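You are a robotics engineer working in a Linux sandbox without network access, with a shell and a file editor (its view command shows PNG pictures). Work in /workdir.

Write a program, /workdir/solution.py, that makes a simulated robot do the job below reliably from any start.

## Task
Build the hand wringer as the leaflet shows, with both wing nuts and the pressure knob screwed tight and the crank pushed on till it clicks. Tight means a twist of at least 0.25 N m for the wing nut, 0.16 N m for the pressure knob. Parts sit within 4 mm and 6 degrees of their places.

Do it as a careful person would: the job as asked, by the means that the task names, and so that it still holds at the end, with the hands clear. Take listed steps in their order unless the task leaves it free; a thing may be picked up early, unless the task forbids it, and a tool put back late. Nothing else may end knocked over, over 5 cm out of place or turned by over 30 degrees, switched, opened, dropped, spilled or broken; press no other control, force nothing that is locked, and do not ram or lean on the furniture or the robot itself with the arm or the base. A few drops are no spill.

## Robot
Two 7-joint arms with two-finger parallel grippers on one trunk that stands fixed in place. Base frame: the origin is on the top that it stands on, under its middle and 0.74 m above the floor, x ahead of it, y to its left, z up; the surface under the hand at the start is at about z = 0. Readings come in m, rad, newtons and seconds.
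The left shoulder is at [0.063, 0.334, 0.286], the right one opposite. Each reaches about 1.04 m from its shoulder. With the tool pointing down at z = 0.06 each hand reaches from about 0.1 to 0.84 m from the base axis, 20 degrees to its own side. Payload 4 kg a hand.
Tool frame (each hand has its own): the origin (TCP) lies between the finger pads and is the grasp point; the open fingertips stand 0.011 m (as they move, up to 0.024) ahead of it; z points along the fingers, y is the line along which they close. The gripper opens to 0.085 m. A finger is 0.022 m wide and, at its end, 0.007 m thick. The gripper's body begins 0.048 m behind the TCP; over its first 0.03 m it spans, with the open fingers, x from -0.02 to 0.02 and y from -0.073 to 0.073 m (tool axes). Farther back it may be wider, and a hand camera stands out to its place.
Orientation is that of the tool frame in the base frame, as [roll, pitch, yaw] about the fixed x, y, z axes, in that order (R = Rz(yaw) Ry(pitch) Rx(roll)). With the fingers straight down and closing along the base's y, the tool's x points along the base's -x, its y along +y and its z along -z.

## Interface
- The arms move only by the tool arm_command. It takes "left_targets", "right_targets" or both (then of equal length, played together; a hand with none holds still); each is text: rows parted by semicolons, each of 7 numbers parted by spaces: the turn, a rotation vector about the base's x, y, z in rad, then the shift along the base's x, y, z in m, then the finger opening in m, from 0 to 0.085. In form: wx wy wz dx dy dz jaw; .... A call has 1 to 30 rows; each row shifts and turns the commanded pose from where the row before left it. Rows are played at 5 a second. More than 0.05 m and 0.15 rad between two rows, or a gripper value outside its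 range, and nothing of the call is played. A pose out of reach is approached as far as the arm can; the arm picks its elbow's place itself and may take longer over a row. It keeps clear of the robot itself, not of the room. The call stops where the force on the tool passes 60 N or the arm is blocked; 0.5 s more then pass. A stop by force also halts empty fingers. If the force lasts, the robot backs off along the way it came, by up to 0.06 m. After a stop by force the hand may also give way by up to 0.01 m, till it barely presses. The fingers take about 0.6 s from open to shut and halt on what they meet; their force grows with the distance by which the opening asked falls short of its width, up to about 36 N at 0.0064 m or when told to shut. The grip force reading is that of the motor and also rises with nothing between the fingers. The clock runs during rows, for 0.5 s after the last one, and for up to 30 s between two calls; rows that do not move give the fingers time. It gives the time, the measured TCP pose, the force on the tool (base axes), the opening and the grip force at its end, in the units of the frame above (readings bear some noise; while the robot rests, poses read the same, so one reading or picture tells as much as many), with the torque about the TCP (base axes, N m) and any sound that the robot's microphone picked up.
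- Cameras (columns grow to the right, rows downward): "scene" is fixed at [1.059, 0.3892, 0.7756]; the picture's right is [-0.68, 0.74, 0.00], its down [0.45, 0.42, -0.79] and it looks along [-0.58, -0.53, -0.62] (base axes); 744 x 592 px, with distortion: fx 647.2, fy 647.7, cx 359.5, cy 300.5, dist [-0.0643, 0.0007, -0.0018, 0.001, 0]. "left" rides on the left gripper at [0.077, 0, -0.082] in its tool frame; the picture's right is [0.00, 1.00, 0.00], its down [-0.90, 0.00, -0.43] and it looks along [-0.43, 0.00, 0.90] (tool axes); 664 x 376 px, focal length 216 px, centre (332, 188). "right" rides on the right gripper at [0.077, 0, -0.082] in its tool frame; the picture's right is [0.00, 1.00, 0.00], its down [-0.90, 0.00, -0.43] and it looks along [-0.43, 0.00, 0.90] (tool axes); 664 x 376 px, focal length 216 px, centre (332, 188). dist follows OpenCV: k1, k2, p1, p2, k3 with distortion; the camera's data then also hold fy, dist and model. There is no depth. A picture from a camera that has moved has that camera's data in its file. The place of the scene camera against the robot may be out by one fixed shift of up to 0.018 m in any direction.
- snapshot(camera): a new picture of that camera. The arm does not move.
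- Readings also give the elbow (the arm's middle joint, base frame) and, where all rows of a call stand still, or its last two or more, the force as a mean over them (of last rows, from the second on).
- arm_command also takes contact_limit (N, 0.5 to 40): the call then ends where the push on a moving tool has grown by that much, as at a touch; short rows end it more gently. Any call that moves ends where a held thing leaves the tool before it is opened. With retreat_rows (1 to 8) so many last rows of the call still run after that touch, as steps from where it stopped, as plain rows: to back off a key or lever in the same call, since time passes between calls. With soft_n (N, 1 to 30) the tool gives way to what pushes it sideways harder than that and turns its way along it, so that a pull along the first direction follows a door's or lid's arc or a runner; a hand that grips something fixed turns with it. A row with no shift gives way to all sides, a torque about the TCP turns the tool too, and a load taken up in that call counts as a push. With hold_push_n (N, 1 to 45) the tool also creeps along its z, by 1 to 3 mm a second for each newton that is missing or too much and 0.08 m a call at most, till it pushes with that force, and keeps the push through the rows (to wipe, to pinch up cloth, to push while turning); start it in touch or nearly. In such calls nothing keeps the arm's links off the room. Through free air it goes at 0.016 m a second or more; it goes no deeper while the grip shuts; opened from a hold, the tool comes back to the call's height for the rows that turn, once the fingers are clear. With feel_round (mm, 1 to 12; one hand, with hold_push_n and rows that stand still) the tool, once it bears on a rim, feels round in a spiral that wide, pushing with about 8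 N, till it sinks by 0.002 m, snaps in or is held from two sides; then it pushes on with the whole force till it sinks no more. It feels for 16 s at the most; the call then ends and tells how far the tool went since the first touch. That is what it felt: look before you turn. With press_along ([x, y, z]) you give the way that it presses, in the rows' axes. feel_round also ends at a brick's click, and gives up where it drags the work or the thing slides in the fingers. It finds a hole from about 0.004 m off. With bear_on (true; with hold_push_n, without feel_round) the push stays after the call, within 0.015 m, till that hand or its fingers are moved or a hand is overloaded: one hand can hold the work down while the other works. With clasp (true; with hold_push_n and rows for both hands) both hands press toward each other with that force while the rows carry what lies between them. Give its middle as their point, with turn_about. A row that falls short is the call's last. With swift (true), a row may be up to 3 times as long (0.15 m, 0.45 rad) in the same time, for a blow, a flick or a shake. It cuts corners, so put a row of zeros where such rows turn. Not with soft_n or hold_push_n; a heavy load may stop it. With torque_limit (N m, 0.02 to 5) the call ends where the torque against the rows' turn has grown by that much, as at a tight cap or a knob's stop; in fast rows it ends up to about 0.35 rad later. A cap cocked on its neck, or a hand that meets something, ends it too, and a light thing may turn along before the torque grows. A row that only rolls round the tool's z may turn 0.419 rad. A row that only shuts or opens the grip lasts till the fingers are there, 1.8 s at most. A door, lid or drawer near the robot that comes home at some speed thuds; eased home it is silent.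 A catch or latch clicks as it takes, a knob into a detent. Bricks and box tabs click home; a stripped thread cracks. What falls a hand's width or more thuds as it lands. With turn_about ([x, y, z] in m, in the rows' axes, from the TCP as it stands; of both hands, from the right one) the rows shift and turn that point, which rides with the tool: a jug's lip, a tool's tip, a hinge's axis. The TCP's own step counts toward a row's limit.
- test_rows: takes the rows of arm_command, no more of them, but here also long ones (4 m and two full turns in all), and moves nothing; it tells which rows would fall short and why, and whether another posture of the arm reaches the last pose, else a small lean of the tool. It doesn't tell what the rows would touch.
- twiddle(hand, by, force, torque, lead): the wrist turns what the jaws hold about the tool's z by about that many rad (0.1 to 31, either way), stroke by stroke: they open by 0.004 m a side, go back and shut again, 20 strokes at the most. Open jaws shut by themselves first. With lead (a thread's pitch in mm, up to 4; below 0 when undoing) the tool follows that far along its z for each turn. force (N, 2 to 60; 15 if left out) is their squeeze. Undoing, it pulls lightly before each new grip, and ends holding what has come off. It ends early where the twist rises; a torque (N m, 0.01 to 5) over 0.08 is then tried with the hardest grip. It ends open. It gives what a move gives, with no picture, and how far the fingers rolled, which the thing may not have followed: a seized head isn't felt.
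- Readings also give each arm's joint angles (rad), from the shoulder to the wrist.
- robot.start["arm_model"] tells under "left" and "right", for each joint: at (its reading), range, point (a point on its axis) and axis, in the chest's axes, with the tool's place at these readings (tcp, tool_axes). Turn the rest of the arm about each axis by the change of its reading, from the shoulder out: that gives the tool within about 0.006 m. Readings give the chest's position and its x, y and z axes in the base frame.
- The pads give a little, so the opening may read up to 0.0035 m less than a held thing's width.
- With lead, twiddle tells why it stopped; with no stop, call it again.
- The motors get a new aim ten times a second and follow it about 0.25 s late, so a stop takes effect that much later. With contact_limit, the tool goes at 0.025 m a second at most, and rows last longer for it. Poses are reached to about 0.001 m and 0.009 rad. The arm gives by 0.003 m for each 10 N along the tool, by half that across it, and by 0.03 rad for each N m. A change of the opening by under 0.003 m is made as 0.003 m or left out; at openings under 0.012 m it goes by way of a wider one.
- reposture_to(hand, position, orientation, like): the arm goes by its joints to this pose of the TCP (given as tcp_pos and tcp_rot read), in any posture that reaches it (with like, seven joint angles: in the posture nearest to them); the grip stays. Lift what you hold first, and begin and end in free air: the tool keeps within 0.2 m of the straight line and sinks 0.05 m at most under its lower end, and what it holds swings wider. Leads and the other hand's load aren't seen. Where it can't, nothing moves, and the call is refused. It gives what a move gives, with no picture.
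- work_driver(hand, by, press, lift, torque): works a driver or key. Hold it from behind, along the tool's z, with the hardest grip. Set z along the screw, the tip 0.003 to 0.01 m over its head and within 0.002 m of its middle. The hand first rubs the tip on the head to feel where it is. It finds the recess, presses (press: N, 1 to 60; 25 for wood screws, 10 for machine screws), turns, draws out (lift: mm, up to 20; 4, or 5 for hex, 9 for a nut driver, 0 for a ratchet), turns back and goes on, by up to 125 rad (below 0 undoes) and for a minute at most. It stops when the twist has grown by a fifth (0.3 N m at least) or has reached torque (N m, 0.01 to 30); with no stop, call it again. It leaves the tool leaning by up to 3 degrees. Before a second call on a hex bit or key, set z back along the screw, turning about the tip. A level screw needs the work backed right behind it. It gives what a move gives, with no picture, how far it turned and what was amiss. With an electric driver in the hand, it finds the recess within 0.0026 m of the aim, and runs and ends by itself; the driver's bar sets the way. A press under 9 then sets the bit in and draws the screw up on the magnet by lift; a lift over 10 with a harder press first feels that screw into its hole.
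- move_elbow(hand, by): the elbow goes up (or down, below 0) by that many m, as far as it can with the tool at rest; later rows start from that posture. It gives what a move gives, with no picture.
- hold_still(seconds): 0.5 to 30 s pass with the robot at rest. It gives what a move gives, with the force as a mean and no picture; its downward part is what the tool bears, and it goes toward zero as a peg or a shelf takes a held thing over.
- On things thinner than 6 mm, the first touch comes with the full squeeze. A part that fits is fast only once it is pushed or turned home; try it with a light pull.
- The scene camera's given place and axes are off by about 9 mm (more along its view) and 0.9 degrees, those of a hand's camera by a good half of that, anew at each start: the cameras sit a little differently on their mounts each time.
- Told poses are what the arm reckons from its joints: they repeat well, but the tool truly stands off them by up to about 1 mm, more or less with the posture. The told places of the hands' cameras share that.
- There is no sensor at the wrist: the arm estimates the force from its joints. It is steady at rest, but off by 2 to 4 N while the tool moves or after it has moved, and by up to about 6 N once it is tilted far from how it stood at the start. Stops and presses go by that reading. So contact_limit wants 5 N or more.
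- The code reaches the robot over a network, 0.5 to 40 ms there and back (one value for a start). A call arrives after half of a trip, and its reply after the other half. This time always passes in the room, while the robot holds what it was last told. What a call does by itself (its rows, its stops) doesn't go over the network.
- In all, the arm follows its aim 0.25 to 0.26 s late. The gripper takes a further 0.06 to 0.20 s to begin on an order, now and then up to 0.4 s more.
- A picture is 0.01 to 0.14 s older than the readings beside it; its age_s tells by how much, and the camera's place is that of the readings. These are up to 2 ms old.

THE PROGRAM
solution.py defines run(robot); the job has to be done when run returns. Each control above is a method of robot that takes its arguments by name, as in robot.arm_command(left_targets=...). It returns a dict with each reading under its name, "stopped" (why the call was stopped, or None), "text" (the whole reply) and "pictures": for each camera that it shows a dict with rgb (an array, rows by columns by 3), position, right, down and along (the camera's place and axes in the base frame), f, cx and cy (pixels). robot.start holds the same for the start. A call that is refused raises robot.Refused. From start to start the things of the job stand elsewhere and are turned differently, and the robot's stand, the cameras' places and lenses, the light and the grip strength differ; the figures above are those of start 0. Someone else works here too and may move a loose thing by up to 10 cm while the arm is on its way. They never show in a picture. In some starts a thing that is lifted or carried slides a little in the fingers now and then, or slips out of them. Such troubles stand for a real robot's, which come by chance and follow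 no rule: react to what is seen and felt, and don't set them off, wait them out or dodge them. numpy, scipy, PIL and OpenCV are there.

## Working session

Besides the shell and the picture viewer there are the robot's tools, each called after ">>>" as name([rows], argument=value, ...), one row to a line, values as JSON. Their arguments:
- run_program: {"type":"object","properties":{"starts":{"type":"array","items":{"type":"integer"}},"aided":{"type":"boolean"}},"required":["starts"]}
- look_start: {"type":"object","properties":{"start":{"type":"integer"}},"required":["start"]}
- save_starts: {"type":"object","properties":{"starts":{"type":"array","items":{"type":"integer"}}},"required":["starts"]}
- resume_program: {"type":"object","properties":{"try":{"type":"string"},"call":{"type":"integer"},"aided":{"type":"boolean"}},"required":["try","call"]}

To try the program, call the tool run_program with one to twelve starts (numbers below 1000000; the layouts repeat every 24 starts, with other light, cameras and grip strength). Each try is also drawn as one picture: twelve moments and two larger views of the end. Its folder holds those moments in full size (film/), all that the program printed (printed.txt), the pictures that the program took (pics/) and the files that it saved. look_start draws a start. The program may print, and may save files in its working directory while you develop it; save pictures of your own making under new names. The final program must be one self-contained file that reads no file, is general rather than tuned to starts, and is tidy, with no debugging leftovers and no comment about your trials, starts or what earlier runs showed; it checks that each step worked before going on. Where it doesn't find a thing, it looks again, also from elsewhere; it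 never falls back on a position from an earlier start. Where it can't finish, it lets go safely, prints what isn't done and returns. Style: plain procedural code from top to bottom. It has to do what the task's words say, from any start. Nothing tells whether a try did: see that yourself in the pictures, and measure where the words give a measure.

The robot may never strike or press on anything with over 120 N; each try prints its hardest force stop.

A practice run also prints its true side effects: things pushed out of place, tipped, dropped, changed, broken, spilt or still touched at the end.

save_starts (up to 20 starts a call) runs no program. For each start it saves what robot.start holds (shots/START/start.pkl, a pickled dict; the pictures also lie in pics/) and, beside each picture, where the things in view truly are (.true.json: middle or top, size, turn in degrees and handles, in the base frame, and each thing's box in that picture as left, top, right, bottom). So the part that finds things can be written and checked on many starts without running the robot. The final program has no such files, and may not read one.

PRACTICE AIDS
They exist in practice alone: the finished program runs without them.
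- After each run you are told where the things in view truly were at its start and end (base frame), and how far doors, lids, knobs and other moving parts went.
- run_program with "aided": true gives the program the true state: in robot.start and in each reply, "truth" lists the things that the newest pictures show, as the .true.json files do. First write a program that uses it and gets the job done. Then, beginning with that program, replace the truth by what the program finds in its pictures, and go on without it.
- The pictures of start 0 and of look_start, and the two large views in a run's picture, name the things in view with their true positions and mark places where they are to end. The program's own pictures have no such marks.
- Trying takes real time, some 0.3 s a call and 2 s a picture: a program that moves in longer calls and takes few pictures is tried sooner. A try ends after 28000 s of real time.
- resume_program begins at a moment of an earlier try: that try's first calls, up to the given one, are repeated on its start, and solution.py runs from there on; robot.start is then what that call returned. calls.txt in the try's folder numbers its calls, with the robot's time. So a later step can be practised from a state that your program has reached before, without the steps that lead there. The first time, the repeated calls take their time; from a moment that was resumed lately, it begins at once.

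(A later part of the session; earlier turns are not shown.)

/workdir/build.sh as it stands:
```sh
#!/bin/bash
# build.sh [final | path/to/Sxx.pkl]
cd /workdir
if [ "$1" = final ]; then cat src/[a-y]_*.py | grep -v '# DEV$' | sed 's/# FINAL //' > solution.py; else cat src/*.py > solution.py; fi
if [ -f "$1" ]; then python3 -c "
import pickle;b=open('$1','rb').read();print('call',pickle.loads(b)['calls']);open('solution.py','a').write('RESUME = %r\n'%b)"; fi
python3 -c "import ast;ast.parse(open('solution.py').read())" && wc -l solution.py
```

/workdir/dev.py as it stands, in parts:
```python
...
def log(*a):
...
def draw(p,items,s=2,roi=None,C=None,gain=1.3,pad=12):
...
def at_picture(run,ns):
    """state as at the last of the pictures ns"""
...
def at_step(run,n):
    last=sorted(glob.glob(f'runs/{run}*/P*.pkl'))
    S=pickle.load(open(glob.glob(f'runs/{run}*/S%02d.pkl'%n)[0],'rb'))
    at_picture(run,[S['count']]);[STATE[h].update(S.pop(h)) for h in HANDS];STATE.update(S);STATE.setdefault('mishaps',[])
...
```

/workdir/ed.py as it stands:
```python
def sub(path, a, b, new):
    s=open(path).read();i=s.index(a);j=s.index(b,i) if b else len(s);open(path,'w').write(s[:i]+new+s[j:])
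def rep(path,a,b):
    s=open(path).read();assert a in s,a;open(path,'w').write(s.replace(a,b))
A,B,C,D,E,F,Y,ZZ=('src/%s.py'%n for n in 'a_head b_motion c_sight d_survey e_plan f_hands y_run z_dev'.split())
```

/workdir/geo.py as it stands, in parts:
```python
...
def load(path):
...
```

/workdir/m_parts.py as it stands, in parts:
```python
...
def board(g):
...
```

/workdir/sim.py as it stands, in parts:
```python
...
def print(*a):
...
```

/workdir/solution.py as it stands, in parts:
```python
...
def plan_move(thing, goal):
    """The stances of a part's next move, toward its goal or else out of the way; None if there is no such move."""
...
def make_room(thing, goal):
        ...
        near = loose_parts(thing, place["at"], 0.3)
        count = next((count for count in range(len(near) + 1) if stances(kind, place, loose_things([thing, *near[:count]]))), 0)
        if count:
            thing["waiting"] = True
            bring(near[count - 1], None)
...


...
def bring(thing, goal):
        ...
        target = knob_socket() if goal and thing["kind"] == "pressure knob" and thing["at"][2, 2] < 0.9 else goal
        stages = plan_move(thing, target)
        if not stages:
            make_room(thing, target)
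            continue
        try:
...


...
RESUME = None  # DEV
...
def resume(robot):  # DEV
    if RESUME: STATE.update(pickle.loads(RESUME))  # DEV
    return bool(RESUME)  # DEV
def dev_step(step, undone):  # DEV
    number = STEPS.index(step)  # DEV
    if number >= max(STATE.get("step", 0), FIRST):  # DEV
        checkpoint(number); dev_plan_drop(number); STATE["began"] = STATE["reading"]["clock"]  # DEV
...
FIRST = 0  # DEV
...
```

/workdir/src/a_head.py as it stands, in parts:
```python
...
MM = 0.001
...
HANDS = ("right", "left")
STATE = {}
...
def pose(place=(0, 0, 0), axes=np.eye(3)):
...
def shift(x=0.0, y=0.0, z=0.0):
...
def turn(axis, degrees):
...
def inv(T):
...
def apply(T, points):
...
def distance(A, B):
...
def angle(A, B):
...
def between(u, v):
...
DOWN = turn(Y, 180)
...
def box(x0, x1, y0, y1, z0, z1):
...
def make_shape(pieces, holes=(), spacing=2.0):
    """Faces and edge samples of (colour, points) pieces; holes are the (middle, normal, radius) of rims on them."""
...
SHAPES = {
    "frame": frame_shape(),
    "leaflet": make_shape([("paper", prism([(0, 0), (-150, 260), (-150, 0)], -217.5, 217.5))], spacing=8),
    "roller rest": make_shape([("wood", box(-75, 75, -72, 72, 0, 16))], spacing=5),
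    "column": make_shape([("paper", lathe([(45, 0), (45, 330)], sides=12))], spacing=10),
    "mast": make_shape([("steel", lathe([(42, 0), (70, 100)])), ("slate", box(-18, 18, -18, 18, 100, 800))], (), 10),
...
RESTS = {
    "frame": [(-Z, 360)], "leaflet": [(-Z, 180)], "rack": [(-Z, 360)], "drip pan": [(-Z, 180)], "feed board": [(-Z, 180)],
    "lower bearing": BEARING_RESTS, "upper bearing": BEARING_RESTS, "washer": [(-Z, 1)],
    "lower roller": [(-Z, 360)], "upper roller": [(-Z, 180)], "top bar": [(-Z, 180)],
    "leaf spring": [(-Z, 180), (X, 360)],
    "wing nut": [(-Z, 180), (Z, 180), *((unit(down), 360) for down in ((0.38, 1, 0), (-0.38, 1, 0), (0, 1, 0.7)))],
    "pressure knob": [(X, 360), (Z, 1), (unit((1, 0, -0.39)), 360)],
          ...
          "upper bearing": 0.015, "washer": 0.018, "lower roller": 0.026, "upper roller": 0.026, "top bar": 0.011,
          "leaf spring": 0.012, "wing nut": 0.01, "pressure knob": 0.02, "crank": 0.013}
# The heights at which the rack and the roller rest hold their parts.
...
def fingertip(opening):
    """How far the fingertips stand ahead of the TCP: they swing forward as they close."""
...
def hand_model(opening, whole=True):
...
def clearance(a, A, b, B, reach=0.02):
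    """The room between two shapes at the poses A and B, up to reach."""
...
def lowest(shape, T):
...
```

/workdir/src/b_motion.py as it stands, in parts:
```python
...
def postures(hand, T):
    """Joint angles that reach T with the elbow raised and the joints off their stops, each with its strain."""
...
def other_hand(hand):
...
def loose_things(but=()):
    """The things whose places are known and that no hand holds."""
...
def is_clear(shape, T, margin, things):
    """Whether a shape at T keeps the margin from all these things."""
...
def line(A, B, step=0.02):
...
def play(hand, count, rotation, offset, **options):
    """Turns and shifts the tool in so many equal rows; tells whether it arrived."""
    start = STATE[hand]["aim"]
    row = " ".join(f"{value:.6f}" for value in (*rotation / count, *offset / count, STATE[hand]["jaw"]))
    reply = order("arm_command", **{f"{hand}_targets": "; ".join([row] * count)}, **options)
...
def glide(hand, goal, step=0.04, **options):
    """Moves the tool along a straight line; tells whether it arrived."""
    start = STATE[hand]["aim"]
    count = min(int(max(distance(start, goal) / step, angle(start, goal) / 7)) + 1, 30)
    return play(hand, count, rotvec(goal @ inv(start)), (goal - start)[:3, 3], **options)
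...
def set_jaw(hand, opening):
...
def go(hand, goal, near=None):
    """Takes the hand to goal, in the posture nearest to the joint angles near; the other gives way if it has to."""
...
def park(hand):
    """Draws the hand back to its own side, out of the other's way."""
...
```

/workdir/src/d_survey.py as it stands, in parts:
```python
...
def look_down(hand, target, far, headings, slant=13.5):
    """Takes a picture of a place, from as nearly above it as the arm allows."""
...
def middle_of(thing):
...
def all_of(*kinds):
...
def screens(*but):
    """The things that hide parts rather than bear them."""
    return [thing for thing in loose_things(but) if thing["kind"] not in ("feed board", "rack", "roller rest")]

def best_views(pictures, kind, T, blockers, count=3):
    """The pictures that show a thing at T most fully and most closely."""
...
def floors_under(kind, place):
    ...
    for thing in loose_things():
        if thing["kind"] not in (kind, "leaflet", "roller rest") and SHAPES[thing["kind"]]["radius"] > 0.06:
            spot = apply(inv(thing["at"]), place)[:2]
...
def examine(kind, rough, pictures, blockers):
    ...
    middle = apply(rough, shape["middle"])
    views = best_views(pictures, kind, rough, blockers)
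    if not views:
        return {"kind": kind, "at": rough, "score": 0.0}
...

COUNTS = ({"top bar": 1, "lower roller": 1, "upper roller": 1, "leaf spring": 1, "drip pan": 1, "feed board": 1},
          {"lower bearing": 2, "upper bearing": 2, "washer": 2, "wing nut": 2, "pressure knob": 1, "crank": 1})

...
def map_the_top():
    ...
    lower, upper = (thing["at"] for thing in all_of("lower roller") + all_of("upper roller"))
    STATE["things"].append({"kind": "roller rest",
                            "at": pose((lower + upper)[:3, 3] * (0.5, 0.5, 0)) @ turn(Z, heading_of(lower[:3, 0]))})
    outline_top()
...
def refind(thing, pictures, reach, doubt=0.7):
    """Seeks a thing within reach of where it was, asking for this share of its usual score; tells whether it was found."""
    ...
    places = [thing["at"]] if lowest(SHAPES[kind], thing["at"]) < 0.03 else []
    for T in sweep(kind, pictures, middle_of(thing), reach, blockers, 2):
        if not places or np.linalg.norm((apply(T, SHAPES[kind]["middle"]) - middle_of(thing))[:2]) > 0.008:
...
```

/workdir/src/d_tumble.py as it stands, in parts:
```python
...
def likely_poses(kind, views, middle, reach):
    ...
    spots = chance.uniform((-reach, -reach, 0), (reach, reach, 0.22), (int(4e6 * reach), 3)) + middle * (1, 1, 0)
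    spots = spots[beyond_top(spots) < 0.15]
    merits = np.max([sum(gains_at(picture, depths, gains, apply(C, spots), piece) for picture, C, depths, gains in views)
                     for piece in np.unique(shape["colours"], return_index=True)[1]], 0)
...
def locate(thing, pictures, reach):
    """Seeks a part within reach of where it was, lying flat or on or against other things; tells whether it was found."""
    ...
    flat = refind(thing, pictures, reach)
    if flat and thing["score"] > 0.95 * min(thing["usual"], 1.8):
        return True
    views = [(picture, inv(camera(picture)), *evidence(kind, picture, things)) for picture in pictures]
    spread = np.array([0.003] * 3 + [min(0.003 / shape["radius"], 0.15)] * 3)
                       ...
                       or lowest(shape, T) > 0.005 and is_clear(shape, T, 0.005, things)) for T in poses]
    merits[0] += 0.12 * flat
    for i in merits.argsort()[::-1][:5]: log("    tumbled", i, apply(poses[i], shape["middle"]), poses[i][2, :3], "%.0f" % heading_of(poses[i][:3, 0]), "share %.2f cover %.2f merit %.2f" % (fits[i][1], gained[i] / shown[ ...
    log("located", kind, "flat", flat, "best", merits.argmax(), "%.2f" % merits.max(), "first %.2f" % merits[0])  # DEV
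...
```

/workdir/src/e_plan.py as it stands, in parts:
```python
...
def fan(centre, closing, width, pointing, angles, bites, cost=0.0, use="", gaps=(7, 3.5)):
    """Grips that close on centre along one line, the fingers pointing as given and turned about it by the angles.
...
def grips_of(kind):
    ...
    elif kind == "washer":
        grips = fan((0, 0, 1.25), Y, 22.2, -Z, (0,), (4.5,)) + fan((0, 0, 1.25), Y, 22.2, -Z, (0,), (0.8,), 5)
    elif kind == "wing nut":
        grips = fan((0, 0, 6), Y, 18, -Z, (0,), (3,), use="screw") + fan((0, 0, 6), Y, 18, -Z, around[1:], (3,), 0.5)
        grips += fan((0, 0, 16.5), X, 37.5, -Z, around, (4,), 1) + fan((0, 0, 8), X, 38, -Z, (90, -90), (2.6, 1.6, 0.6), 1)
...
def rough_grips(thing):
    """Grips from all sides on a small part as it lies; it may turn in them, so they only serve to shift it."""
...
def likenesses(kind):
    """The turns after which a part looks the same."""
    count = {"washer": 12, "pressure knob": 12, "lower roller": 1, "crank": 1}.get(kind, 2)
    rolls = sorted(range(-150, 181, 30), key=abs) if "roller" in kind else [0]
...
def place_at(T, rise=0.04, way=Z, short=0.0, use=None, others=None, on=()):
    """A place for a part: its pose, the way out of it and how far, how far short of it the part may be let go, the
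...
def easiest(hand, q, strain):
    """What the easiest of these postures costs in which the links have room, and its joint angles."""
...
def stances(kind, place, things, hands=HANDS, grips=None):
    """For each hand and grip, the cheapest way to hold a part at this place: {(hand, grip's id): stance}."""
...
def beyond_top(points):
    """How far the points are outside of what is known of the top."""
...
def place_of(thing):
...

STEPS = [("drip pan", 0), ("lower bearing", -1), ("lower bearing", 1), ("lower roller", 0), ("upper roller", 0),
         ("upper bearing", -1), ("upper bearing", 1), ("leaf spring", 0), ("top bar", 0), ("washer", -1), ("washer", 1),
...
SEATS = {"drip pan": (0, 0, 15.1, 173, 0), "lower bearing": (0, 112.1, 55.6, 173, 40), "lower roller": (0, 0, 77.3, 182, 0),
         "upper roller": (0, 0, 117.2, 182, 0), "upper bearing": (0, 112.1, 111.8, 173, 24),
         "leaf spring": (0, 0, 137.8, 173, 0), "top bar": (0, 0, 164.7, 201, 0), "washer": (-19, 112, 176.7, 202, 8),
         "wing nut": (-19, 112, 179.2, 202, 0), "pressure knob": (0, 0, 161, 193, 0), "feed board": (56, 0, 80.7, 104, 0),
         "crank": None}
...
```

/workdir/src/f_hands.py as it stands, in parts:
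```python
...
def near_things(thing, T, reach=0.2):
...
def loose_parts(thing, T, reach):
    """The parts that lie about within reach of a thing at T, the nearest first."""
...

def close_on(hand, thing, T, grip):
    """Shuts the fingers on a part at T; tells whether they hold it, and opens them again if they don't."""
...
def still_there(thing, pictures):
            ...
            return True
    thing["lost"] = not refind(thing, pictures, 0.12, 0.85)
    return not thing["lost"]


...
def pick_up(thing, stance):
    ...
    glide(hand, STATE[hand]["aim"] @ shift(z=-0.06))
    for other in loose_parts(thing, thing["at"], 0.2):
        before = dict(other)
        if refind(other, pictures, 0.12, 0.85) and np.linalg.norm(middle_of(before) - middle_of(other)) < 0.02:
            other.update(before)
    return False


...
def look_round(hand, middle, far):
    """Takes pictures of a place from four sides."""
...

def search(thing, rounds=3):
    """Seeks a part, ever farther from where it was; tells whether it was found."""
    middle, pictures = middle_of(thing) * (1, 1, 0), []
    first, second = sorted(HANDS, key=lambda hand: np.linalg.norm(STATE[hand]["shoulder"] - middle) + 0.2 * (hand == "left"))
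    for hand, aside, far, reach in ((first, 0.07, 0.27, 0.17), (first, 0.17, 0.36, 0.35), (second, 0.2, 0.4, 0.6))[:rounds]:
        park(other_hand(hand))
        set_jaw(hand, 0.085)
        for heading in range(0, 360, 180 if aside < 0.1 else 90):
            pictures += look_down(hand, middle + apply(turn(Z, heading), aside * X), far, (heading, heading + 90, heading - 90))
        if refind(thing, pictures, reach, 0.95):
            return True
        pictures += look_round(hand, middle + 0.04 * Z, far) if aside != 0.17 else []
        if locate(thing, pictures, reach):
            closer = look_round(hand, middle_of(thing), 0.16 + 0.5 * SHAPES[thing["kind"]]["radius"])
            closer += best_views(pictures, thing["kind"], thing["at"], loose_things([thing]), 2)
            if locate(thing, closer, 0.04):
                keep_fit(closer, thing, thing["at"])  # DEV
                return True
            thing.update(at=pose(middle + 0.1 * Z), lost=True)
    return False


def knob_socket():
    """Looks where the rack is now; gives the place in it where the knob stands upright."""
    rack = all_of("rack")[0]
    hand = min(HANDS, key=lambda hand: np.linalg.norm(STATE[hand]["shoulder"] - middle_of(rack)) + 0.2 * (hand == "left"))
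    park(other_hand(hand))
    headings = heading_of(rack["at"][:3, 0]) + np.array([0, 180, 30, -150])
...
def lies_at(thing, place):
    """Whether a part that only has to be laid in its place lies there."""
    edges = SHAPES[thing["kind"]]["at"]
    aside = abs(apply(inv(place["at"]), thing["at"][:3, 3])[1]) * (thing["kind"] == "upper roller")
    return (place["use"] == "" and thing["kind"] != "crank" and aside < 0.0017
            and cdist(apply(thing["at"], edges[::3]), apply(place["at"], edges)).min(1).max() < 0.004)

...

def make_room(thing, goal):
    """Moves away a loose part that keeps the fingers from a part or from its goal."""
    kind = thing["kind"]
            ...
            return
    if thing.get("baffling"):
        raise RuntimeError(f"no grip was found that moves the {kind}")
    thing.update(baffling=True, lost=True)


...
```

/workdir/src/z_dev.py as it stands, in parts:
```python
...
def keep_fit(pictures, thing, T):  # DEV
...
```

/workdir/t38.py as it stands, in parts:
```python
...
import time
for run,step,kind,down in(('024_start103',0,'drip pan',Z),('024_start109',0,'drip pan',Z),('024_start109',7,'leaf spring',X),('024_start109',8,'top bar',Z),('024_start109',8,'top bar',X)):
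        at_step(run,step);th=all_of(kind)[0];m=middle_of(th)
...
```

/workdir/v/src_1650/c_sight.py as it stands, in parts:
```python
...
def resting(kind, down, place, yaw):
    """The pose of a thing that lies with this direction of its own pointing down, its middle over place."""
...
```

View /workdir/v/a.png

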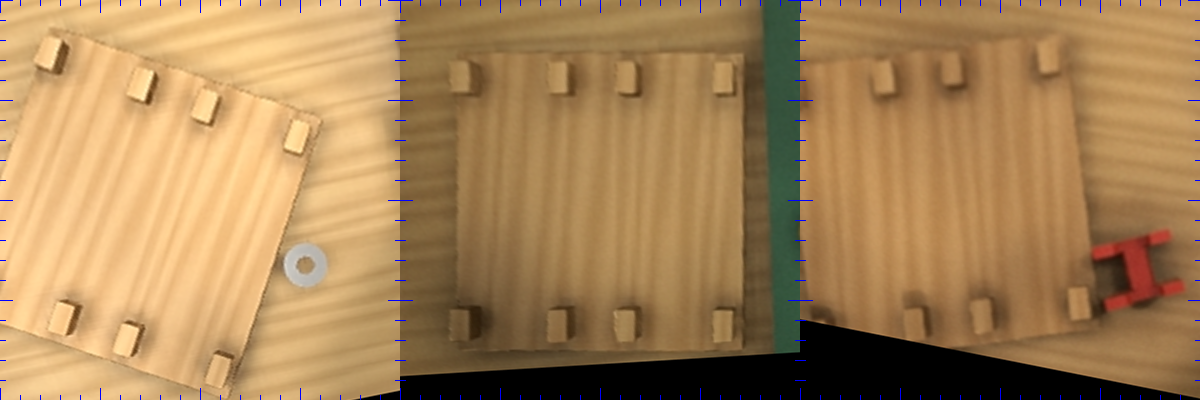

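```bash
cd /workdir && cp -r src v/src_2030 && python3 - <<'E'
from ed import *
T='src/d_tumble.py'
rep(A,'''    "roller rest": make_shape([("wood", box(-75, 75, -72, 72, 0, 16))], spacing=5),
''','''    "roller rest": make_shape([("wood", box(-71.5, 71.5, -74, 74, 0, 6))] + [
        ("wood", box(x - 4.5, x + 4.5, y - 8, y + 8, 6, 16.5)) for x in (-63, -16.2, 16.2, 63) for y in (-59.6, 59.6)], spacing=3),
''')
rep(A,'''    "leaf spring": [(-Z, 180), (X, 360)],
''','''    "leaf spring": [(-Z, 180), (X, 360)], "roller rest": [(-Z, 180)],
''')
rep(A,'"crank": 0.013}','"crank": 0.013, "roller rest": 0.008}')
rep(D,'''        if thing["kind"] not in (kind, "leaflet", "roller rest") and SHAPES[thing["kind"]]["radius"] > 0.06:''',
'''        if kind in SEATS and thing["kind"] not in (kind, "leaflet") and SHAPES[thing["kind"]]["radius"] > 0.06:''')
rep(D,'''    STATE["things"].append({"kind": "roller rest",
''','''    STATE["things"].append({"kind": "roller rest", "usual": 1.2,
''')
rep(D,'''    for T in sweep(kind, pictures, middle_of(thing), reach, blockers, 2):''','''    for T in sweep(kind, pictures, middle_of(thing), reach, blockers, 2) if pictures else ():''')
rep(D,'''    views = best_views(pictures, kind, rough, blockers)
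    if not views:''','''    views = best_views(pictures, kind, rough, blockers)
    if not views:''')
rep(T,'''    spots = spots[beyond_top(spots) < 0.15]
''','''    outside = beyond_top(spots)
    spots = spots[outside < max(0.15, outside.min() + 0.1)]
''')
rep(T,'''    if flat and thing["score"] > 0.95 * min(thing["usual"], 1.8):
        return True
''','''    if not pictures or flat and thing["score"] > 0.95 * min(thing["usual"], 1.8):
        return flat
''')
rep(T,'merits[0] += 0.12 * flat','merits[0] += 0.12 * (flat and lowest(shape, poses[0]) < 0.012)')
rep(T,'gained[i] / shown[gained.argmax()]','cover[i]')
rep(B,'''    """Turns and shifts the tool in so many equal rows; tells whether it arrived."""
    start = STATE[hand]["aim"]
''','''    """Turns and shifts the tool in so many equal rows; tells whether it arrived."""
    start, count = STATE[hand]["aim"], min(count, 30)
''')
rep(B,'count = min(int(max(distance(start, goal) / step, angle(start, goal) / 7)) + 1, 30)','count = int(max(distance(start, goal) / step, angle(start, goal) / 7)) + 1')
E
cat > t48.py <<'E'
from dev import *
import dev
ims=[]
for run,ns in (('025_start122',range(146,152)),('025_start120',range(88,94)),('025_start112',range(80,86)),('025_start114',range(52,60)),('025_start123',range(27,30)),('025_start112',range(57,66))):
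    P=at_picture(run,list(ns));rest=all_of('roller rest')[0];rest['usual']=0.5;b=rest['at']
    R=[];dev.log=lambda *a:R.append(a)
    ok=refind(rest,P,0.08,0.85);print(run,ok,rest.get('score'),(rest['at']-b)[:3,3]/MM,'%.0f'%angle(rest['at'],b),sorted({a[-1][6:10] for a in R if a[0]=='    judge'})[::-1][:5])
    p=best_views(P,'roller rest',rest['at'],all_of('frame'),1)[0]
    im=draw(p,[('roller rest',rest['at'])],s=2,roi='auto',gain=1);ims.append(cv2.resize(im,(330,330)))
cv2.imwrite('v/a.png',np.vstack([np.hstack(ims[:3]),np.hstack(ims[3:])]))
E
python3 t48.py; grep -A12 "^CHECKPOINT 11" runs/025_start121/log.txt | grep -E "PLAN" | cut -c1-150; tail -22 runs/025_start121/log.txt | cut -c1-170 | grep -vE "^route|CHECK" | head -12
```

```text
025_start122 True 1.3606812665536823 [ -0.909 -30.569   0.162] 161 ['1.36', '1.35', '1.11', '0.99', '0.95']
025_start120 True 1.443537816875542 [-0.894 -0.049 -0.051] 180 ['1.44', '0.82', '0.81', '0.78', '0.74']
025_start112 True 1.2051746373977243 [ -4.656 -29.327   0.49 ] 7 ['1.21', '1.20', '0.95', '0.88', '0.85']
025_start114 True 0.9402249561287782 [-0.613 -1.13  -0.597] 0 ['0.94', '0.72', '0.71', '0.70', '0.67']
025_start123 True 0.7009740660090946 [-0.339 -0.613  0.104] 0 ['0.70', '0.64', '0.62', '0.61', '0.60']
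025_start112 True 0.720966234373735 [17.388 52.646  0.22 ] 180 ['0.72', '0.67', '0.64', '0.63', '0.62']
PLAN wing nut [('right', 1.0, 0.0), ('right', 0.1, 0.0)] screw [ 0.  0. -1.] [ 0.     0.    27.393] 
  held wing nut slid [-0.007 -0.001 -0.021] 0.2 0.43
581 arm_command {} 1517.2 
    right off [ 0.444 -0.189  0.158] 0.2 q [-0.183  0.014  0.164  2.161 -0.194  1.093  2.292] F [-0.3  0.7 -0.3] T [-0.07 -0.29 -0.08] w 17.6
  corrected [ 0.061 -0.099  0.071] 0.20
582 arm_command {} 1517.9 
    right off [ 0.444 -0.189  0.158] 0.2 q [-0.183  0.014  0.164  2.161 -0.194  1.093  2.292] F [-0.3  0.8 -0.3] T [-0.1  -0.3  -0.08] w 17.6
583 arm_command {'contact_limit': 12} 1519.4 stopped in row 3 (right hand): the force on the tool changed by as much as was asked; the commanded pose now lies on the row'
    right off [-0.256  0.511 10.158] 0.1 q [-0.185  0.035  0.164  2.19  -0.204  1.045  2.306] F [0.6 0.7 1.9] T [-0.03 -0.13 -0.07] w 16.8
  left 10.2 slack 0.0105
584 reposture_to {'hand': 'left'} 1521.7 
    left off [-0.562  0.466  0.154] 0.2 q [-0.141  0.323 -0.112  1.492 -0.445  1.347 -1.089] F [-1.9  2.1 -1.7] T [-0.1  -0.36  0.17] w 85.3
585 reposture_to {'hand': 'left'} 1524.0 
```

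View /workdir/v/a.png

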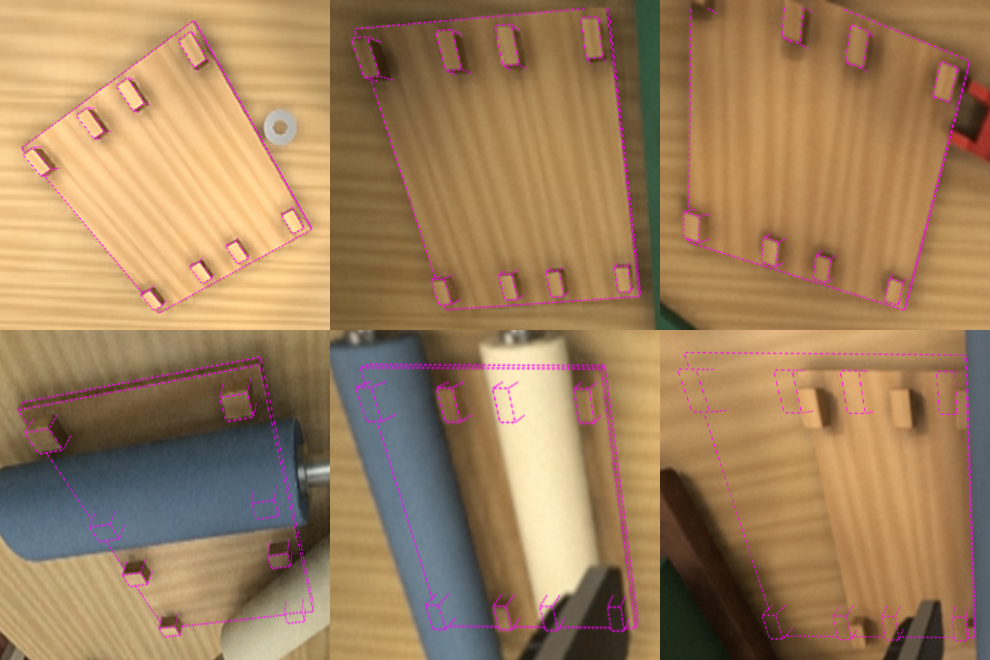

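```bash
cd /workdir && python3 - <<'E'
from ed import *
rep(F,'''    thing["lost"] = not refind(thing, pictures, 0.12, 0.85)
    return not thing["lost"]
''','''    thing["lost"] = not (refind(thing, pictures, 0.12, 0.85) or thing.pop("confirmed", False))
    return not thing["lost"]


def look_after(thing, pictures):
    """Notes where the loose things near a part have got to."""
    boards = [board for board in near_things(thing, thing["at"], 0.1) if board["kind"] in ("rack", "roller rest")]
    for other in loose_parts(thing, thing["at"], 0.2) + boards:
        before = dict(other)
        if refind(other, pictures, 0.12, 0.85) and misfit(other["kind"], other["at"], before["at"]) < 0.004:
            other.update(before)
''')
rep(F,'''    for other in loose_parts(thing, thing["at"], 0.2):
        before = dict(other)
        if refind(other, pictures, 0.12, 0.85) and np.linalg.norm(middle_of(before) - middle_of(other)) < 0.02:
            other.update(before)
    return False
''','''    look_after(thing, pictures)
    return False
''')
rep(F,'''def close_on(hand''','''def misfit(kind, A, B):
    """How far a part's edges at one pose are from those at another."""
    edges = SHAPES[kind]["at"]
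    return cdist(apply(A, edges[::3]), apply(B, edges)).min(1).max()


def close_on(hand''')
rep(F,'''    edges = SHAPES[thing["kind"]]["at"]
    aside = abs''','''    aside = abs''')
rep(F,'''            and cdist(apply(thing["at"], edges[::3]), apply(place["at"], edges)).min(1).max() < 0.004)''','''            and misfit(thing["kind"], thing["at"], place["at"]) < 0.004)''')
sub(F,'def search(thing','def knob_socket','''def search(thing, rounds=3):
    """Seeks a part, ever farther from where it was; tells whether it was found."""
    kind, last, middle, pictures = thing["kind"], thing["at"], middle_of(thing) * (1, 1, 0), []
    first, second = sorted(HANDS, key=lambda hand: np.linalg.norm(STATE[hand]["shoulder"] - middle) + 0.2 * (hand == "left"))
    for hand, aside, far, reach in ((first, 0.07, 0.27, 0.17), (first, 0.17, 0.36, 0.35), (second, 0.2, 0.4, 0.6))[:rounds]:
        park(other_hand(hand))
        set_jaw(hand, 0.085)
        for heading in range(0, 360, 180 if aside < 0.1 else 90):
            pictures += look_down(hand, middle + apply(turn(Z, heading), aside * X), far, (heading, heading + 90, heading - 90))
        if not refind(thing, pictures, reach, 0.95):
            pictures += look_round(hand, middle + 0.04 * Z, far) if aside != 0.17 else []
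            if not locate(thing, pictures, reach):
                continue
            closer = look_round(hand, middle_of(thing), 0.16 + 0.5 * SHAPES[kind]["radius"])
            closer += best_views(pictures, kind, thing["at"], loose_things([thing]), 2)
            if not locate(thing, closer, 0.04):
                thing.update(at=pose(middle + 0.1 * Z), lost=True)
                continue
            keep_fit(closer, thing, thing["at"])  # DEV
            pictures += closer[:-2]
        thing["confirmed"] = misfit(kind, thing["at"], last) < 0.008
        look_after(thing, pictures)
        return True
    return False


''')
rep(E,'''        grips = fan((0, 0, 1.25), Y, 22.2, -Z, (0,), (4.5,)) + fan((0, 0, 1.25), Y, 22.2, -Z, (0,), (0.8,), 5)
''','''        grips = fan((0, 0, 1.25), Y, 22.2, -Z, (0,), (4.5,))
        grips += [grip for x in (0, 4, 7.5) for grip in fan((x, 0, 1.25), Y, 22.2, -Z, (0,), (0.8,), 5 + x / 3)]
''')
rep(E,'{"washer": 12, "pressure knob"','{"washer": 24, "pressure knob"')
E
cat > t49.py <<'E'
# Monte Carlo: a fallen part lying on the top against something; is there a move for it?
from dev import *
import time
rng=np.random.default_rng(int(sys.argv[1]));N=int(sys.argv[2])
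STEP={'lower bearing':2,'upper bearing':6,'washer':10,'wing nut':12,'pressure knob':13,'crank':15,'top bar':8,'leaf spring':7,'feed board':14,'upper roller':4,'drip pan':0}
bad=[]
for kind in [a.replace('_',' ') for a in sys.argv[3:]]:
    res=[]
    for i in range(N):
        run=rng.choice(['024_start100','024_start101','024_start102','024_start103','024_start106','024_start108','024_start109','024_start111'])
        at_step(run,STEP[kind]);th=[t for t in all_of(kind) if not t.get('fitted')][0];th.pop('place',None);sh=SHAPES[kind];fr=all_of('frame')[0]
        things=loose_things([th])
        while True:
            p=apply(fr['at'],(rng.uniform(-.17,.2),rng.uniform(-.3,.28),0));d=apply(turn(Z,rng.uniform(0,360)),X)
            T=resting(kind,RESTS[kind][rng.integers(len(RESTS[kind]))][0],p,rng.uniform(0,360))
            if not is_clear(sh,T,0.003,things):continue
            for k in range(40):
                if not is_clear(sh,pose(0.002*d)@T,0.0,things):break
                T=pose(0.002*d)@T
            else:continue
            if beyond_top(apply(T,sh['middle']))<0.02:break
        th['at']=T
        near=min(things,key=lambda o:clearance(sh,T,SHAPES[o['kind']],o['at'],0.02))['kind']
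        fixed=[o for o in things if not any(o is l for l in loose_parts(th,T,0.3))]
        ok=bool(stances(kind,place_of(th),fixed)) or bool(stances(kind,place_of(th),fixed,HANDS,rough_grips(th)))
        if not ok and 'plan_drag' in globals(): ok='drag' if plan_drag(th) else False
        res.append(ok)
        if not ok: bad.append((run,kind,T));print('  ',kind,near,np.round(apply(inv(fr['at']),middle_of(th))/MM),np.round(middle_of(th)[:2],2))
    print(kind,'fail',res.count(False),'drag',res.count('drag'),'of',N,flush=True)
pickle.dump(bad,open('v/bad%s.pkl'%sys.argv[1],'wb'))
E
(timeout 550 python3 t49.py 1 30 washer upper_bearing top_bar > v/o1 2>&1) & (timeout 550 python3 t49.py 2 30 wing_nut pressure_knob crank leaf_spring > v/o2 2>&1); wait; cat v/o1 v/o2
```

```text
   washer leaflet [ -94. -204.    1.] [ 0.18 -0.44]
   washer frame [ 41. 149.   1.] [ 0.37 -0.14]
   washer frame [  36. -148.    1.] [ 0.36 -0.44]
   washer roller rest [ 130. -206.    1.] [ 0.4  -0.45]
   washer feed board [-95. 197.   1.] [ 0.23 -0.09]
   washer pressure knob [ 51. 178.   1.] [ 0.38 -0.01]
   washer frame [-71. -54.   1.] [ 0.25 -0.34]
   washer column [-203. -137.    1.] [ 0.12 -0.33]
   washer column [-155.  -79.    1.] [ 0.12 -0.32]
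   washer roller rest [  37. -214.    1.] [ 0.31 -0.45]
   washer feed board [-122.  195.    1.] [ 0.2 -0.1]
   washer leaflet [-154. -112.    1.] [ 0.17 -0.4 ]
   washer rack [129. -13.   1.] [ 0.45 -0.3 ]
   washer frame [96. 61.  1.] [ 0.42 -0.13]
   washer leaflet [-149. -199.    1.] [ 0.18 -0.49]
   washer roller rest [  41. -230.    1.] [ 0.36 -0.52]
   washer leaflet [-119. -122.    1.] [ 0.21 -0.41]
   washer frame [ 22. 149.   1.] [ 0.35 -0.14]
washer fail 18 drag 0 of 30
   upper bearing frame [ -80. -126.   13.] [ 0.25 -0.42]
   upper bearing frame [-81. -84.  15.] [ 0.24 -0.37]
   upper bearing frame [-82. -89.  13.] [ 0.24 -0.38]
upper bearing fail 3 drag 0 of 30
   top bar column [-150.  -83.   10.] [ 0.17 -0.37]
   top bar leaflet [-164. -258.   10.] [ 0.16 -0.45]
   top bar column [-141. -127.   10.] [ 0.18 -0.42]
   top bar column [-175.  -35.   10.] [ 0.15 -0.33]
top bar fail 4 drag 0 of 30
   wing nut frame [ 51. 153.   9.] [ 0.37 -0.14]
   wing nut column [-216. -173.    9.] [ 0.11 -0.36]
wing nut fail 2 drag 0 of 30
   pressure knob frame [-78.  47.  17.] [ 0.25 -0.24]
   pressure knob frame [ -80. -110.   17.] [ 0.25 -0.4 ]
pressure knob fail 2 drag 0 of 30
   crank frame [-111.  -73.   13.] [ 0.21 -0.36]
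   crank leaflet [-139. -164.   34.] [ 0.13 -0.4 ]
crank fail 2 drag 0 of 30
   leaf spring roller rest [  23. -267.   12.] [ 0.35 -0.46]
   leaf spring column [-188.  -89.   12.] [ 0.14 -0.38]
   leaf spring frame [-71. -85.  12.] [ 0.26 -0.37]
   leaf spring frame [-117.  -76.   10.] [ 0.21 -0.37]
   leaf spring frame [  -2. -158.   10.] [ 0.32 -0.45]
leaf spring fail 5 drag 0 of 30
```

```bash
cd /workdir && python3 - <<'E'
from ed import *
rep(E,'''STEPS = [("drip pan", 0)''','''def presses(thing):
    """Poses at which the shut fingers bear on a part from above, the most upright first."""
    shape, fingers = SHAPES[thing["kind"]], hand_model(0)
    top = apply(thing["at"], shape["points"])[:, 2].max()
    along = (0, 0.04, -0.04, 0.08, -0.08)[:5 if shape["radius"] > 0.06 else 1]
    for tilt, y, heading in itertools.product((0, 20, -20, 40, 55), along, range(0, 360, 20)):
        spot = apply(thing["at"], shape["middle"] + y * Y) * (1, 1, 0) + top * Z
        end = pose(spot) @ turn(Z, heading) @ turn(Y, tilt) @ DOWN @ shift(-0.011 * np.sign(tilt), 0, -fingertip(0))
        for sink in np.arange(0, top, 0.001):
            if clearance(fingers, shift(z=-sink) @ end, shape, thing["at"], 0.002) < 0.0005:
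                yield shift(z=-sink) @ end
                break


def plan_drag(thing):
    """A way to draw a part out of a corner under the shut fingers: (hand, pose, posture, offset); or None."""
    kind, shape, things, T = thing["kind"], SHAPES[thing["kind"]], loose_things([thing]), thing["at"]
    ends = [far * turn(Z, heading)[:3, 0] for far in (0.03, 0.06, 0.09) for heading in range(0, 360, 20)]
    ends = [offset for offset in ends if beyond_top(middle_of(thing) + offset) < max(0, beyond_top(middle_of(thing)))
            and all(is_clear(shape, B, -0.001, things) for B in line(T, pose(offset) @ T, 0.005))]
    ends.sort(key=lambda offset: 0.1 * np.linalg.norm(offset)
              - min(clearance(shape, pose(offset) @ T, *model, 0.03) for model in models(things)))
    ends = list(itertools.islice((offset for offset in ends if stances(kind, place_at(pose(offset) @ T), things)), 4))
    for start, offset, hand in itertools.product(presses(thing) if ends else (), ends, HANDS[::-1]):
        way = [start @ shift(z=-0.06), start, pose(offset) @ start, pose(offset + 0.03 * Z) @ start]
        if all(lowest(hand_model(0), B) > 0.0015 and is_clear(hand_model(0), B, 0.002, things)
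               for A, C in zip(way, way[1:]) for B in line(A, C, 0.012)):
            joints = [easiest(hand, *postures(hand, B))[1] for B in way]
            if all(q is not None for q in joints):
                return hand, start, joints[1], offset
    return None


STEPS = [("drip pan", 0)''')
rep(F,'''def make_room(thing, goal):
    """Moves away a loose part that keeps the fingers from a part or from its goal."""''','''def drag(thing, hand, start, joints, offset):
    """Presses the shut fingers on a part and draws it along by the offset."""
    arm = STATE[hand]
    park(other_hand(hand))
    set_jaw(hand, 0)
    go(hand, start @ shift(z=-0.06), joints)
    if glide(hand, start @ shift(z=-0.005), 0.01, contact_limit=14):
        glide(hand, shift(z=-0.008) @ start, 0.003, contact_limit=8)
        glide(hand, shift(z=-0.0015) @ arm["aim"])
        glide(hand, pose(offset) @ arm["aim"], 0.005, contact_limit=25)
        glide(hand, shift(z=0.03) @ arm["aim"], 0.015)
    glide(hand, arm["aim"] @ shift(z=-0.04))
    thing.update(at=pose(offset / 2) @ thing["at"], lost=True)


def make_room(thing, goal):
    """Moves away a loose part that keeps the fingers from a part or from its goal, or draws the part out of its corner."""''')
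rep(F,'''    if thing.get("baffling"):
        raise RuntimeError(f"no grip was found that moves the {kind}")
    thing.update(baffling=True, lost=True)
''','''    way = plan_drag(thing)
    log("DRAG", kind, way and (way[0], way[1][:3, 2], way[3]))  # DEV
    if way:
        drag(thing, *way)
    elif thing.get("baffling"):
        raise RuntimeError(f"no grip was found that moves the {kind}")
    else:
        thing.update(baffling=True, lost=True)
''')
E
cat > t50.py <<'E'
from dev import *
import time
STEP={'lower bearing':2,'upper bearing':6,'washer':10,'wing nut':12,'pressure knob':13,'crank':15,'top bar':8,'leaf spring':7,'feed board':14,'upper roller':4,'drip pan':0}
for run,kind,T in pickle.load(open('v/bad%s.pkl'%sys.argv[1],'rb')):
    at_step(run,STEP[kind]);th=[t for t in all_of(kind) if not t.get('fitted')][0];th.pop('place',None);th['at']=T
    t=time.time();w=plan_drag(th)
    print(kind,np.round(apply(inv(all_of('frame')[0]['at']),middle_of(th))[:2]/MM),w and '%s tilt %.0f far %.2f'%(w[0],between(w[1][:3,2],-Z),np.linalg.norm(w[3])),'%.0fs'%(time.time()-t),end=' | ',flush=True)
E
(timeout 550 python3 t50.py 1 > v/o1 2>&1) & (timeout 550 python3 t50.py 2 > v/o2 2>&1); wait; cat v/o1 v/o2
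```

```text
washer [ -94. -204.] None 4s | washer [ 41. 149.] None 26s | washer [  36. -148.] None 7s | washer [ 130. -206.] None 13s | washer [-95. 197.] None 21s | washer [ 51. 178.] None 22s | washer [-71. -54.] None 10s | washer [-203. -137.] None 26s | washer [-155.  -79.] None 23s | washer [  37. -214.] None 6s | washer [-122.  195.] None 16s | washer [-154. -112.] None 16s | washer [129. -13.] None 8s | washer [96. 61.] None 23s | washer [-149. -199.] None 3s | washer [  41. -230.] None 11s | washer [-119. -122.] None 13s | washer [ 22. 149.] None 10s | upper bearing [ -80. -126.] right tilt 20 far 0.03 4s | upper bearing [-81. -84.] left tilt 20 far 0.06 20s | upper bearing [-82. -89.] left tilt 40 far 0.06 5s | top bar [-150.  -83.] left tilt 20 far 0.09 5s | top bar [-164. -258.] right tilt 20 far 0.06 4s | top bar [-141. -127.] right tilt 20 far 0.06 12s | top bar [-175.  -35.] left tilt 20 far 0.09 8s | wing nut [ 51. 153.] left tilt 20 far 0.06 3s | wing nut [-216. -173.] None 5s | pressure knob [-78.  47.] left tilt 20 far 0.06 4s | pressure knob [ -80. -110.] right tilt 40 far 0.03 5s | crank [-111.  -73.] right tilt 40 far 0.06 3s | crank [-139. -164.] right tilt 40 far 0.06 4s | leaf spring [  23. -267.] right tilt 0 far 0.09 2s | leaf spring [-188.  -89.] right tilt 20 far 0.03 6s | leaf spring [-71. -85.] left tilt 20 far 0.06 7s | leaf spring [-117.  -76.] left tilt 20 far 0.06 8s | leaf spring [  -2. -158.] right tilt 20 far 0.03 7s | 
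```

```bash
cd /workdir && cat > t51.py <<'E'
from dev import *
run,kind,T=pickle.load(open('v/bad1.pkl','rb'))[12]
at_step(run,10);th=[t for t in all_of(kind) if not t.get('fitted')][0];th.pop('place',None);th['at']=T
things=loose_things([th]);print(T[:3,3],[ (round(between(p[:3,2],-Z)),round(lowest(hand_model(0),p)/MM,1)) for p in presses(th)][::18])
for o in ((0,0,0),(-0.03,0,0),(-0.02,0.02,0)):
    print(len(stances(kind,place_at(pose(o)@T),things)),len(stances(kind,place_at(pose(o)@T),[])),[ (round(lowest(hand_model(g['width']),T@g['at'])/MM,2)) for g in grips_of(kind)])
E
python3 t51.py
```

```text
[ 0.452 -0.303 -0.   ] [(0, np.float64(2.2)), (20, np.float64(-5.3)), (20, np.float64(-5.3)), (40, np.float64(-11.9)), (55, np.float64(-15.8))]
0 0 [np.float64(-3.51), np.float64(-3.51), np.float64(-3.51), np.float64(-3.51), np.float64(0.19), np.float64(0.19), np.float64(0.19), np.float64(0.19), np.float64(0.19), np.float64(0.19), np.float64(0.19), np.float64(0.19), np.float64(0.19), np.float64(0.19), np.float64(0.19), np.float64(0.19)]
0 0 [np.float64(-3.51), np.float64(-3.51), np.float64(-3.51), np.float64(-3.51), np.float64(0.19), np.float64(0.19), np.float64(0.19), np.float64(0.19), np.float64(0.19), np.float64(0.19), np.float64(0.19), np.float64(0.19), np.float64(0.19), np.float64(0.19), np.float64(0.19), np.float64(0.19)]
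0 0 [np.float64(-3.51), np.float64(-3.51), np.float64(-3.51), np.float64(-3.51), np.float64(0.19), np.float64(0.19), np.float64(0.19), np.float64(0.19), np.float64(0.19), np.float64(0.19), np.float64(0.19), np.float64(0.19), np.float64(0.19), np.float64(0.19), np.float64(0.19), np.float64(0.19)]
```

```bash
cd /workdir && sed -i 's/shift(-0.011 \* np.sign(tilt), 0, -fingertip(0))/shift(0.011 * np.sign(tilt), 0, -fingertip(0))/' src/e_plan.py && sed -i 's/;d=apply(turn(Z,rng.uniform(0,360)),X)/;p[2]=0;d=apply(turn(Z,rng.uniform(0,360)),X)/' t49.py && python3 t51.py | head -1 && (timeout 500 python3 t49.py 3 25 washer > v/o1 2>&1 & timeout 500 python3 t49.py 4 25 washer > v/o2 2>&1; wait; cat v/o1 v/o2)
```

```text
[ 0.452 -0.303 -0.   ] [(0, np.float64(2.2)), (20, np.float64(2.2)), (20, np.float64(2.2)), (40, np.float64(2.2)), (55, np.float64(2.2))]
   washer frame [-72. -17.   1.] [ 0.25 -0.31]
   washer frame [-48. 148.   1.] [ 0.28 -0.14]
   washer leaflet [-169. -111.    1.] [ 0.16 -0.4 ]
   washer frame [-11. 150.   1.] [ 0.31 -0.14]
   washer frame [-71.  51.   1.] [ 0.25 -0.14]
   washer frame [ -71. -112.    1.] [ 0.26 -0.4 ]
   washer frame [-72.  82.   1.] [ 0.25 -0.21]
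washer fail 7 drag 1 of 25
   washer frame [-72. -10.   1.] [ 0.2  -0.25]
   washer frame [ -72. -137.    1.] [ 0.2  -0.38]
   washer frame [-71.  27.   1.] [ 0.25 -0.26]
   washer frame [ -72. -112.    1.] [ 0.25 -0.3 ]
washer fail 4 drag 0 of 25
```

```bash
cd /workdir && python3 - <<'E'
from ed import *
sub(E,'def presses','def plan_drag','''def presses(thing):
    """Poses at which the shut fingers bear on a part from above, the most upright first."""
    shape, fingers = SHAPES[thing["kind"]], hand_model(0)
    top = apply(thing["at"], shape["points"])[:, 2].max()
    along = (0, 0.04, -0.04, 0.08, -0.08)[:5 if shape["radius"] > 0.06 else 1]
    for tilt, aside, y, roll, heading in itertools.product((0, 20, 35, 50), (0, 0.006), along, (0, 90, 180), range(0, 360, 20)):
        spot = apply(thing["at"], shape["middle"] + y * Y) * (1, 1, 0) + top * Z
        edge = (0.007 if roll == 90 else 0.011) * np.sign(tilt)
        end = pose(spot) @ turn(Z, heading) @ shift(x=aside) @ turn(Y, tilt) @ shift(-edge, 0, fingertip(0)) @ turn(Z, roll) @ DOWN
        for sink in np.arange(0, top, 0.001) if tilt or not roll else ():
            if clearance(fingers, shift(z=-sink) @ end, shape, thing["at"], 0.002) < 0.0005:
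                yield shift(z=-sink) @ end
                break


''')
rep(E,'''    for start, offset, hand in itertools.product(presses(thing) if ends else (), ends, HANDS[::-1]):
        way = [start @ shift(z=-0.06), start, pose(offset) @ start, pose(offset + 0.03 * Z) @ start]
        if all(lowest(hand_model(0), B) > 0.0015 and is_clear(hand_model(0), B, 0.002, things)
               for A, C in zip(way, way[1:]) for B in line(A, C, 0.012)):
            joints = [easiest(hand, *postures(hand, B))[1] for B in way]
            if all(q is not None for q in joints):
                return hand, start, joints[1], offset
    return None
''','''    for start, offset in ((start, offset) for start in presses(thing) for offset in ends) if ends else ():
        way = [start, start @ shift(z=-0.06), start, pose(offset) @ start, pose(offset + 0.03 * Z) @ start]
        if all(lowest(hand_model(0), B) > 0.0015 and is_clear(hand_model(0), B, 0.002, things)
               for A, C in zip([start] + way, way) for B in line(A, C, 0.012)):
            for hand in HANDS[::-1]:
                joints = [easiest(hand, *postures(hand, B))[1] for B in way[1:]]
                if all(q is not None for q in joints):
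                    return hand, start, joints[1], offset
    return None
''')
rep(E,'''        way = [start, start @ shift(z=-0.06), start, pose''','''        way = [start @ shift(z=-0.06), start, pose''')
rep(E,'''               for A, C in zip([start] + way, way) for B in line(A, C, 0.012)):''','''               for A, C in zip(way, way[1:]) for B in line(A, C, 0.012)[::-1]):''')
rep(E,'for B in way[1:]]','for B in way]')
E
python3 t51.py | head -1 | cut -c1-400; (timeout 550 python3 t50.py 3 > v/o1 2>&1) & (timeout 550 python3 t50.py 4 > v/o2 2>&1); wait; cat v/o1 v/o2
```

```text
[ 0.452 -0.303 -0.   ] [(0, np.float64(2.2)), (0, np.float64(2.2)), (20, np.float64(2.2)), (20, np.float64(2.2)), (20, np.float64(2.2)), (20, np.float64(2.2)), (20, np.float64(2.2)), (20, np.float64(2.2)), (35, np.float64(2.2)), (35, np.float64(2.2)), (35, np.float64(2.2)), (35, np.float64(2.2)), (35, np.float64(2.2)), (35, np.float64(2.2)), (50, np.float64(2.2)), (50, np.float64(1.5)), (50, np.fl
washer [-72. -17.] None 12s | washer [-48. 148.] left tilt 35 far 0.03 11s | washer [-169. -111.] None 23s | washer [-11. 150.] left tilt 50 far 0.06 15s | washer [-71.  51.] left tilt 35 far 0.03 8s | washer [ -71. -112.] None 12s | washer [-72.  82.] left tilt 35 far 0.03 9s | washer [-72. -10.] None 25s | washer [ -72. -137.] None 15s | washer [-71.  27.] None 10s | washer [ -72. -112.] None 11s | 
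```

```bash
cd /workdir && python3 - <<'E'
from ed import *
rep(ZZ,'''    if RESUME: STATE.update(pickle.loads(RESUME))  # DEV
''','''    if RESUME: STATE.update(pickle.loads(RESUME[min(RESUME, key=lambda clock: abs(clock - robot.start["clock"]))]))  # DEV
''')
rep(ZZ,'''    if number >= max(STATE.get("step", 0), FIRST):  # DEV''','''    if STATE.get("last", 99) >= number >= max(STATE.get("step", 0), FIRST):  # DEV''')
rep(F,'''        stages = plan_move(thing, target)
''','''        stages = plan_move(thing, target)
        if STATE.pop("force drag", 0): stages = None  # DEV
''')
rep(F,'''        count = next((count for count in range(len(near) + 1) if stances(kind, place, loose_things([thing, *near[:count]]))), 0)
''','''        count = next((count for count in range(len(near) + 1)
                      if stances(kind, place, loose_things([thing, *near[:count]]))), 0)
''')
E
cat > res.py <<'E'
# res.py RUN:CHECKPOINT:FIRST:LAST[:flag] ... embeds several checkpoints in the dev build
import sys,os,pickle,glob,re
os.system('./build.sh >/dev/null');R={}
for a in sys.argv[1:]:
    run,cp,first,last,*flags=a.split(':')
    S=pickle.load(open(glob.glob(f'runs/{run}*/S%02d.pkl'%int(cp))[0],'rb'))
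    m=[l.split() for l in open(glob.glob(f'runs/{run}*/log.txt')[0]) if l.startswith(f'CHECKPOINT {int(cp)} ')][0]
    S.update(step=int(first),last=int(last),mishaps=[],drop=None)
    for t in S['things']:
        t.pop('baffling',None)
        if t['kind']=='roller rest':t.setdefault('usual',1.2)
    for f in flags:
        if f.startswith('lost='):
            [t for t in S['things'] if t['kind']==f[5:].replace('_',' ') and not t.get('fitted')][0]['lost']=True
        else:S[f.replace('_',' ')]=True
    R[float(m[5])]=pickle.dumps(S);print(run,'call',S['calls'],'clock',m[5])
open('solution.py','a').write('RESUME = %r\n'%R)
E
python3 res.py 025_start112:11:10:10:force_drag:lost=washer 025_start120:16:8:8:lost=top_bar 025_start113:16:1:1:lost=lower_bearing 025_start118:1:0:0:lost=drip_pan 025_start123:16:1:1:lost=lower_bearing
```

```text
025_start112 call 554 clock 1379.8
025_start120 call 383 clock 1049.5
025_start113 call 477 clock 1493.7
025_start118 call 441 clock 1338.1
025_start123 call 363 clock 1163.5
```

>>> resume_program(try="025_start112", call=554, aided=true)

```text
start 112: the program ran to its end; ended at 1726 s after 119 calls; force stops 0; side effects: none; picture: runs/026_start112/film.png
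truly, at the start (base frame, m): drip pan middle [0.27, 0.117, 0.011], turned 179.0 degrees; lower bearing middle [0.408, -0.39, 0.013], turned 154.0 degrees; upper bearing middle [0.197, -0.45, 0.013], turned 175.0 degrees; lower bearing middle [0.398, -0.322, 0.013], turned -5.0 degrees; upper bearing middle [0.469, -0.334, 0.013], turned 169.0 degrees; lower roller middle [0.289, -0.535, 0.026], turned 79.0 degrees; upper roller middle [0.291, -0.617, 0.026], turned 79.0 degrees; leaf spring middle [0.278, 0.054, 0.01], turned 179.0 degrees; top bar middle [0.353, -0.8, 0.01], turned -137.0 degrees; wringer washer middle [0.461, -0.251, 0.017], turned 86.0 degrees; wringer washer middle [0.465, -0.197, 0.017], turned 86.0 degrees; feed board middle [0.261, -0.033, 0.006], turned 165.0 degrees; wing nut middle [0.193, -0.124, 0.011], turned -8.0 degrees; wing nut middle [0.473, 0.032, 0.011], turned -99.0 degrees; pressure knob middle [0.448, -0.098, 0.016], turned 98.0 degrees; wringer crank middle [0.391, 0.218, 0.012], turned 174.0 degrees
truly, at the end (base frame, m): 
Trying again: the washer slipped out of the fingers.
FATAL no grip was found that moves the washer
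```

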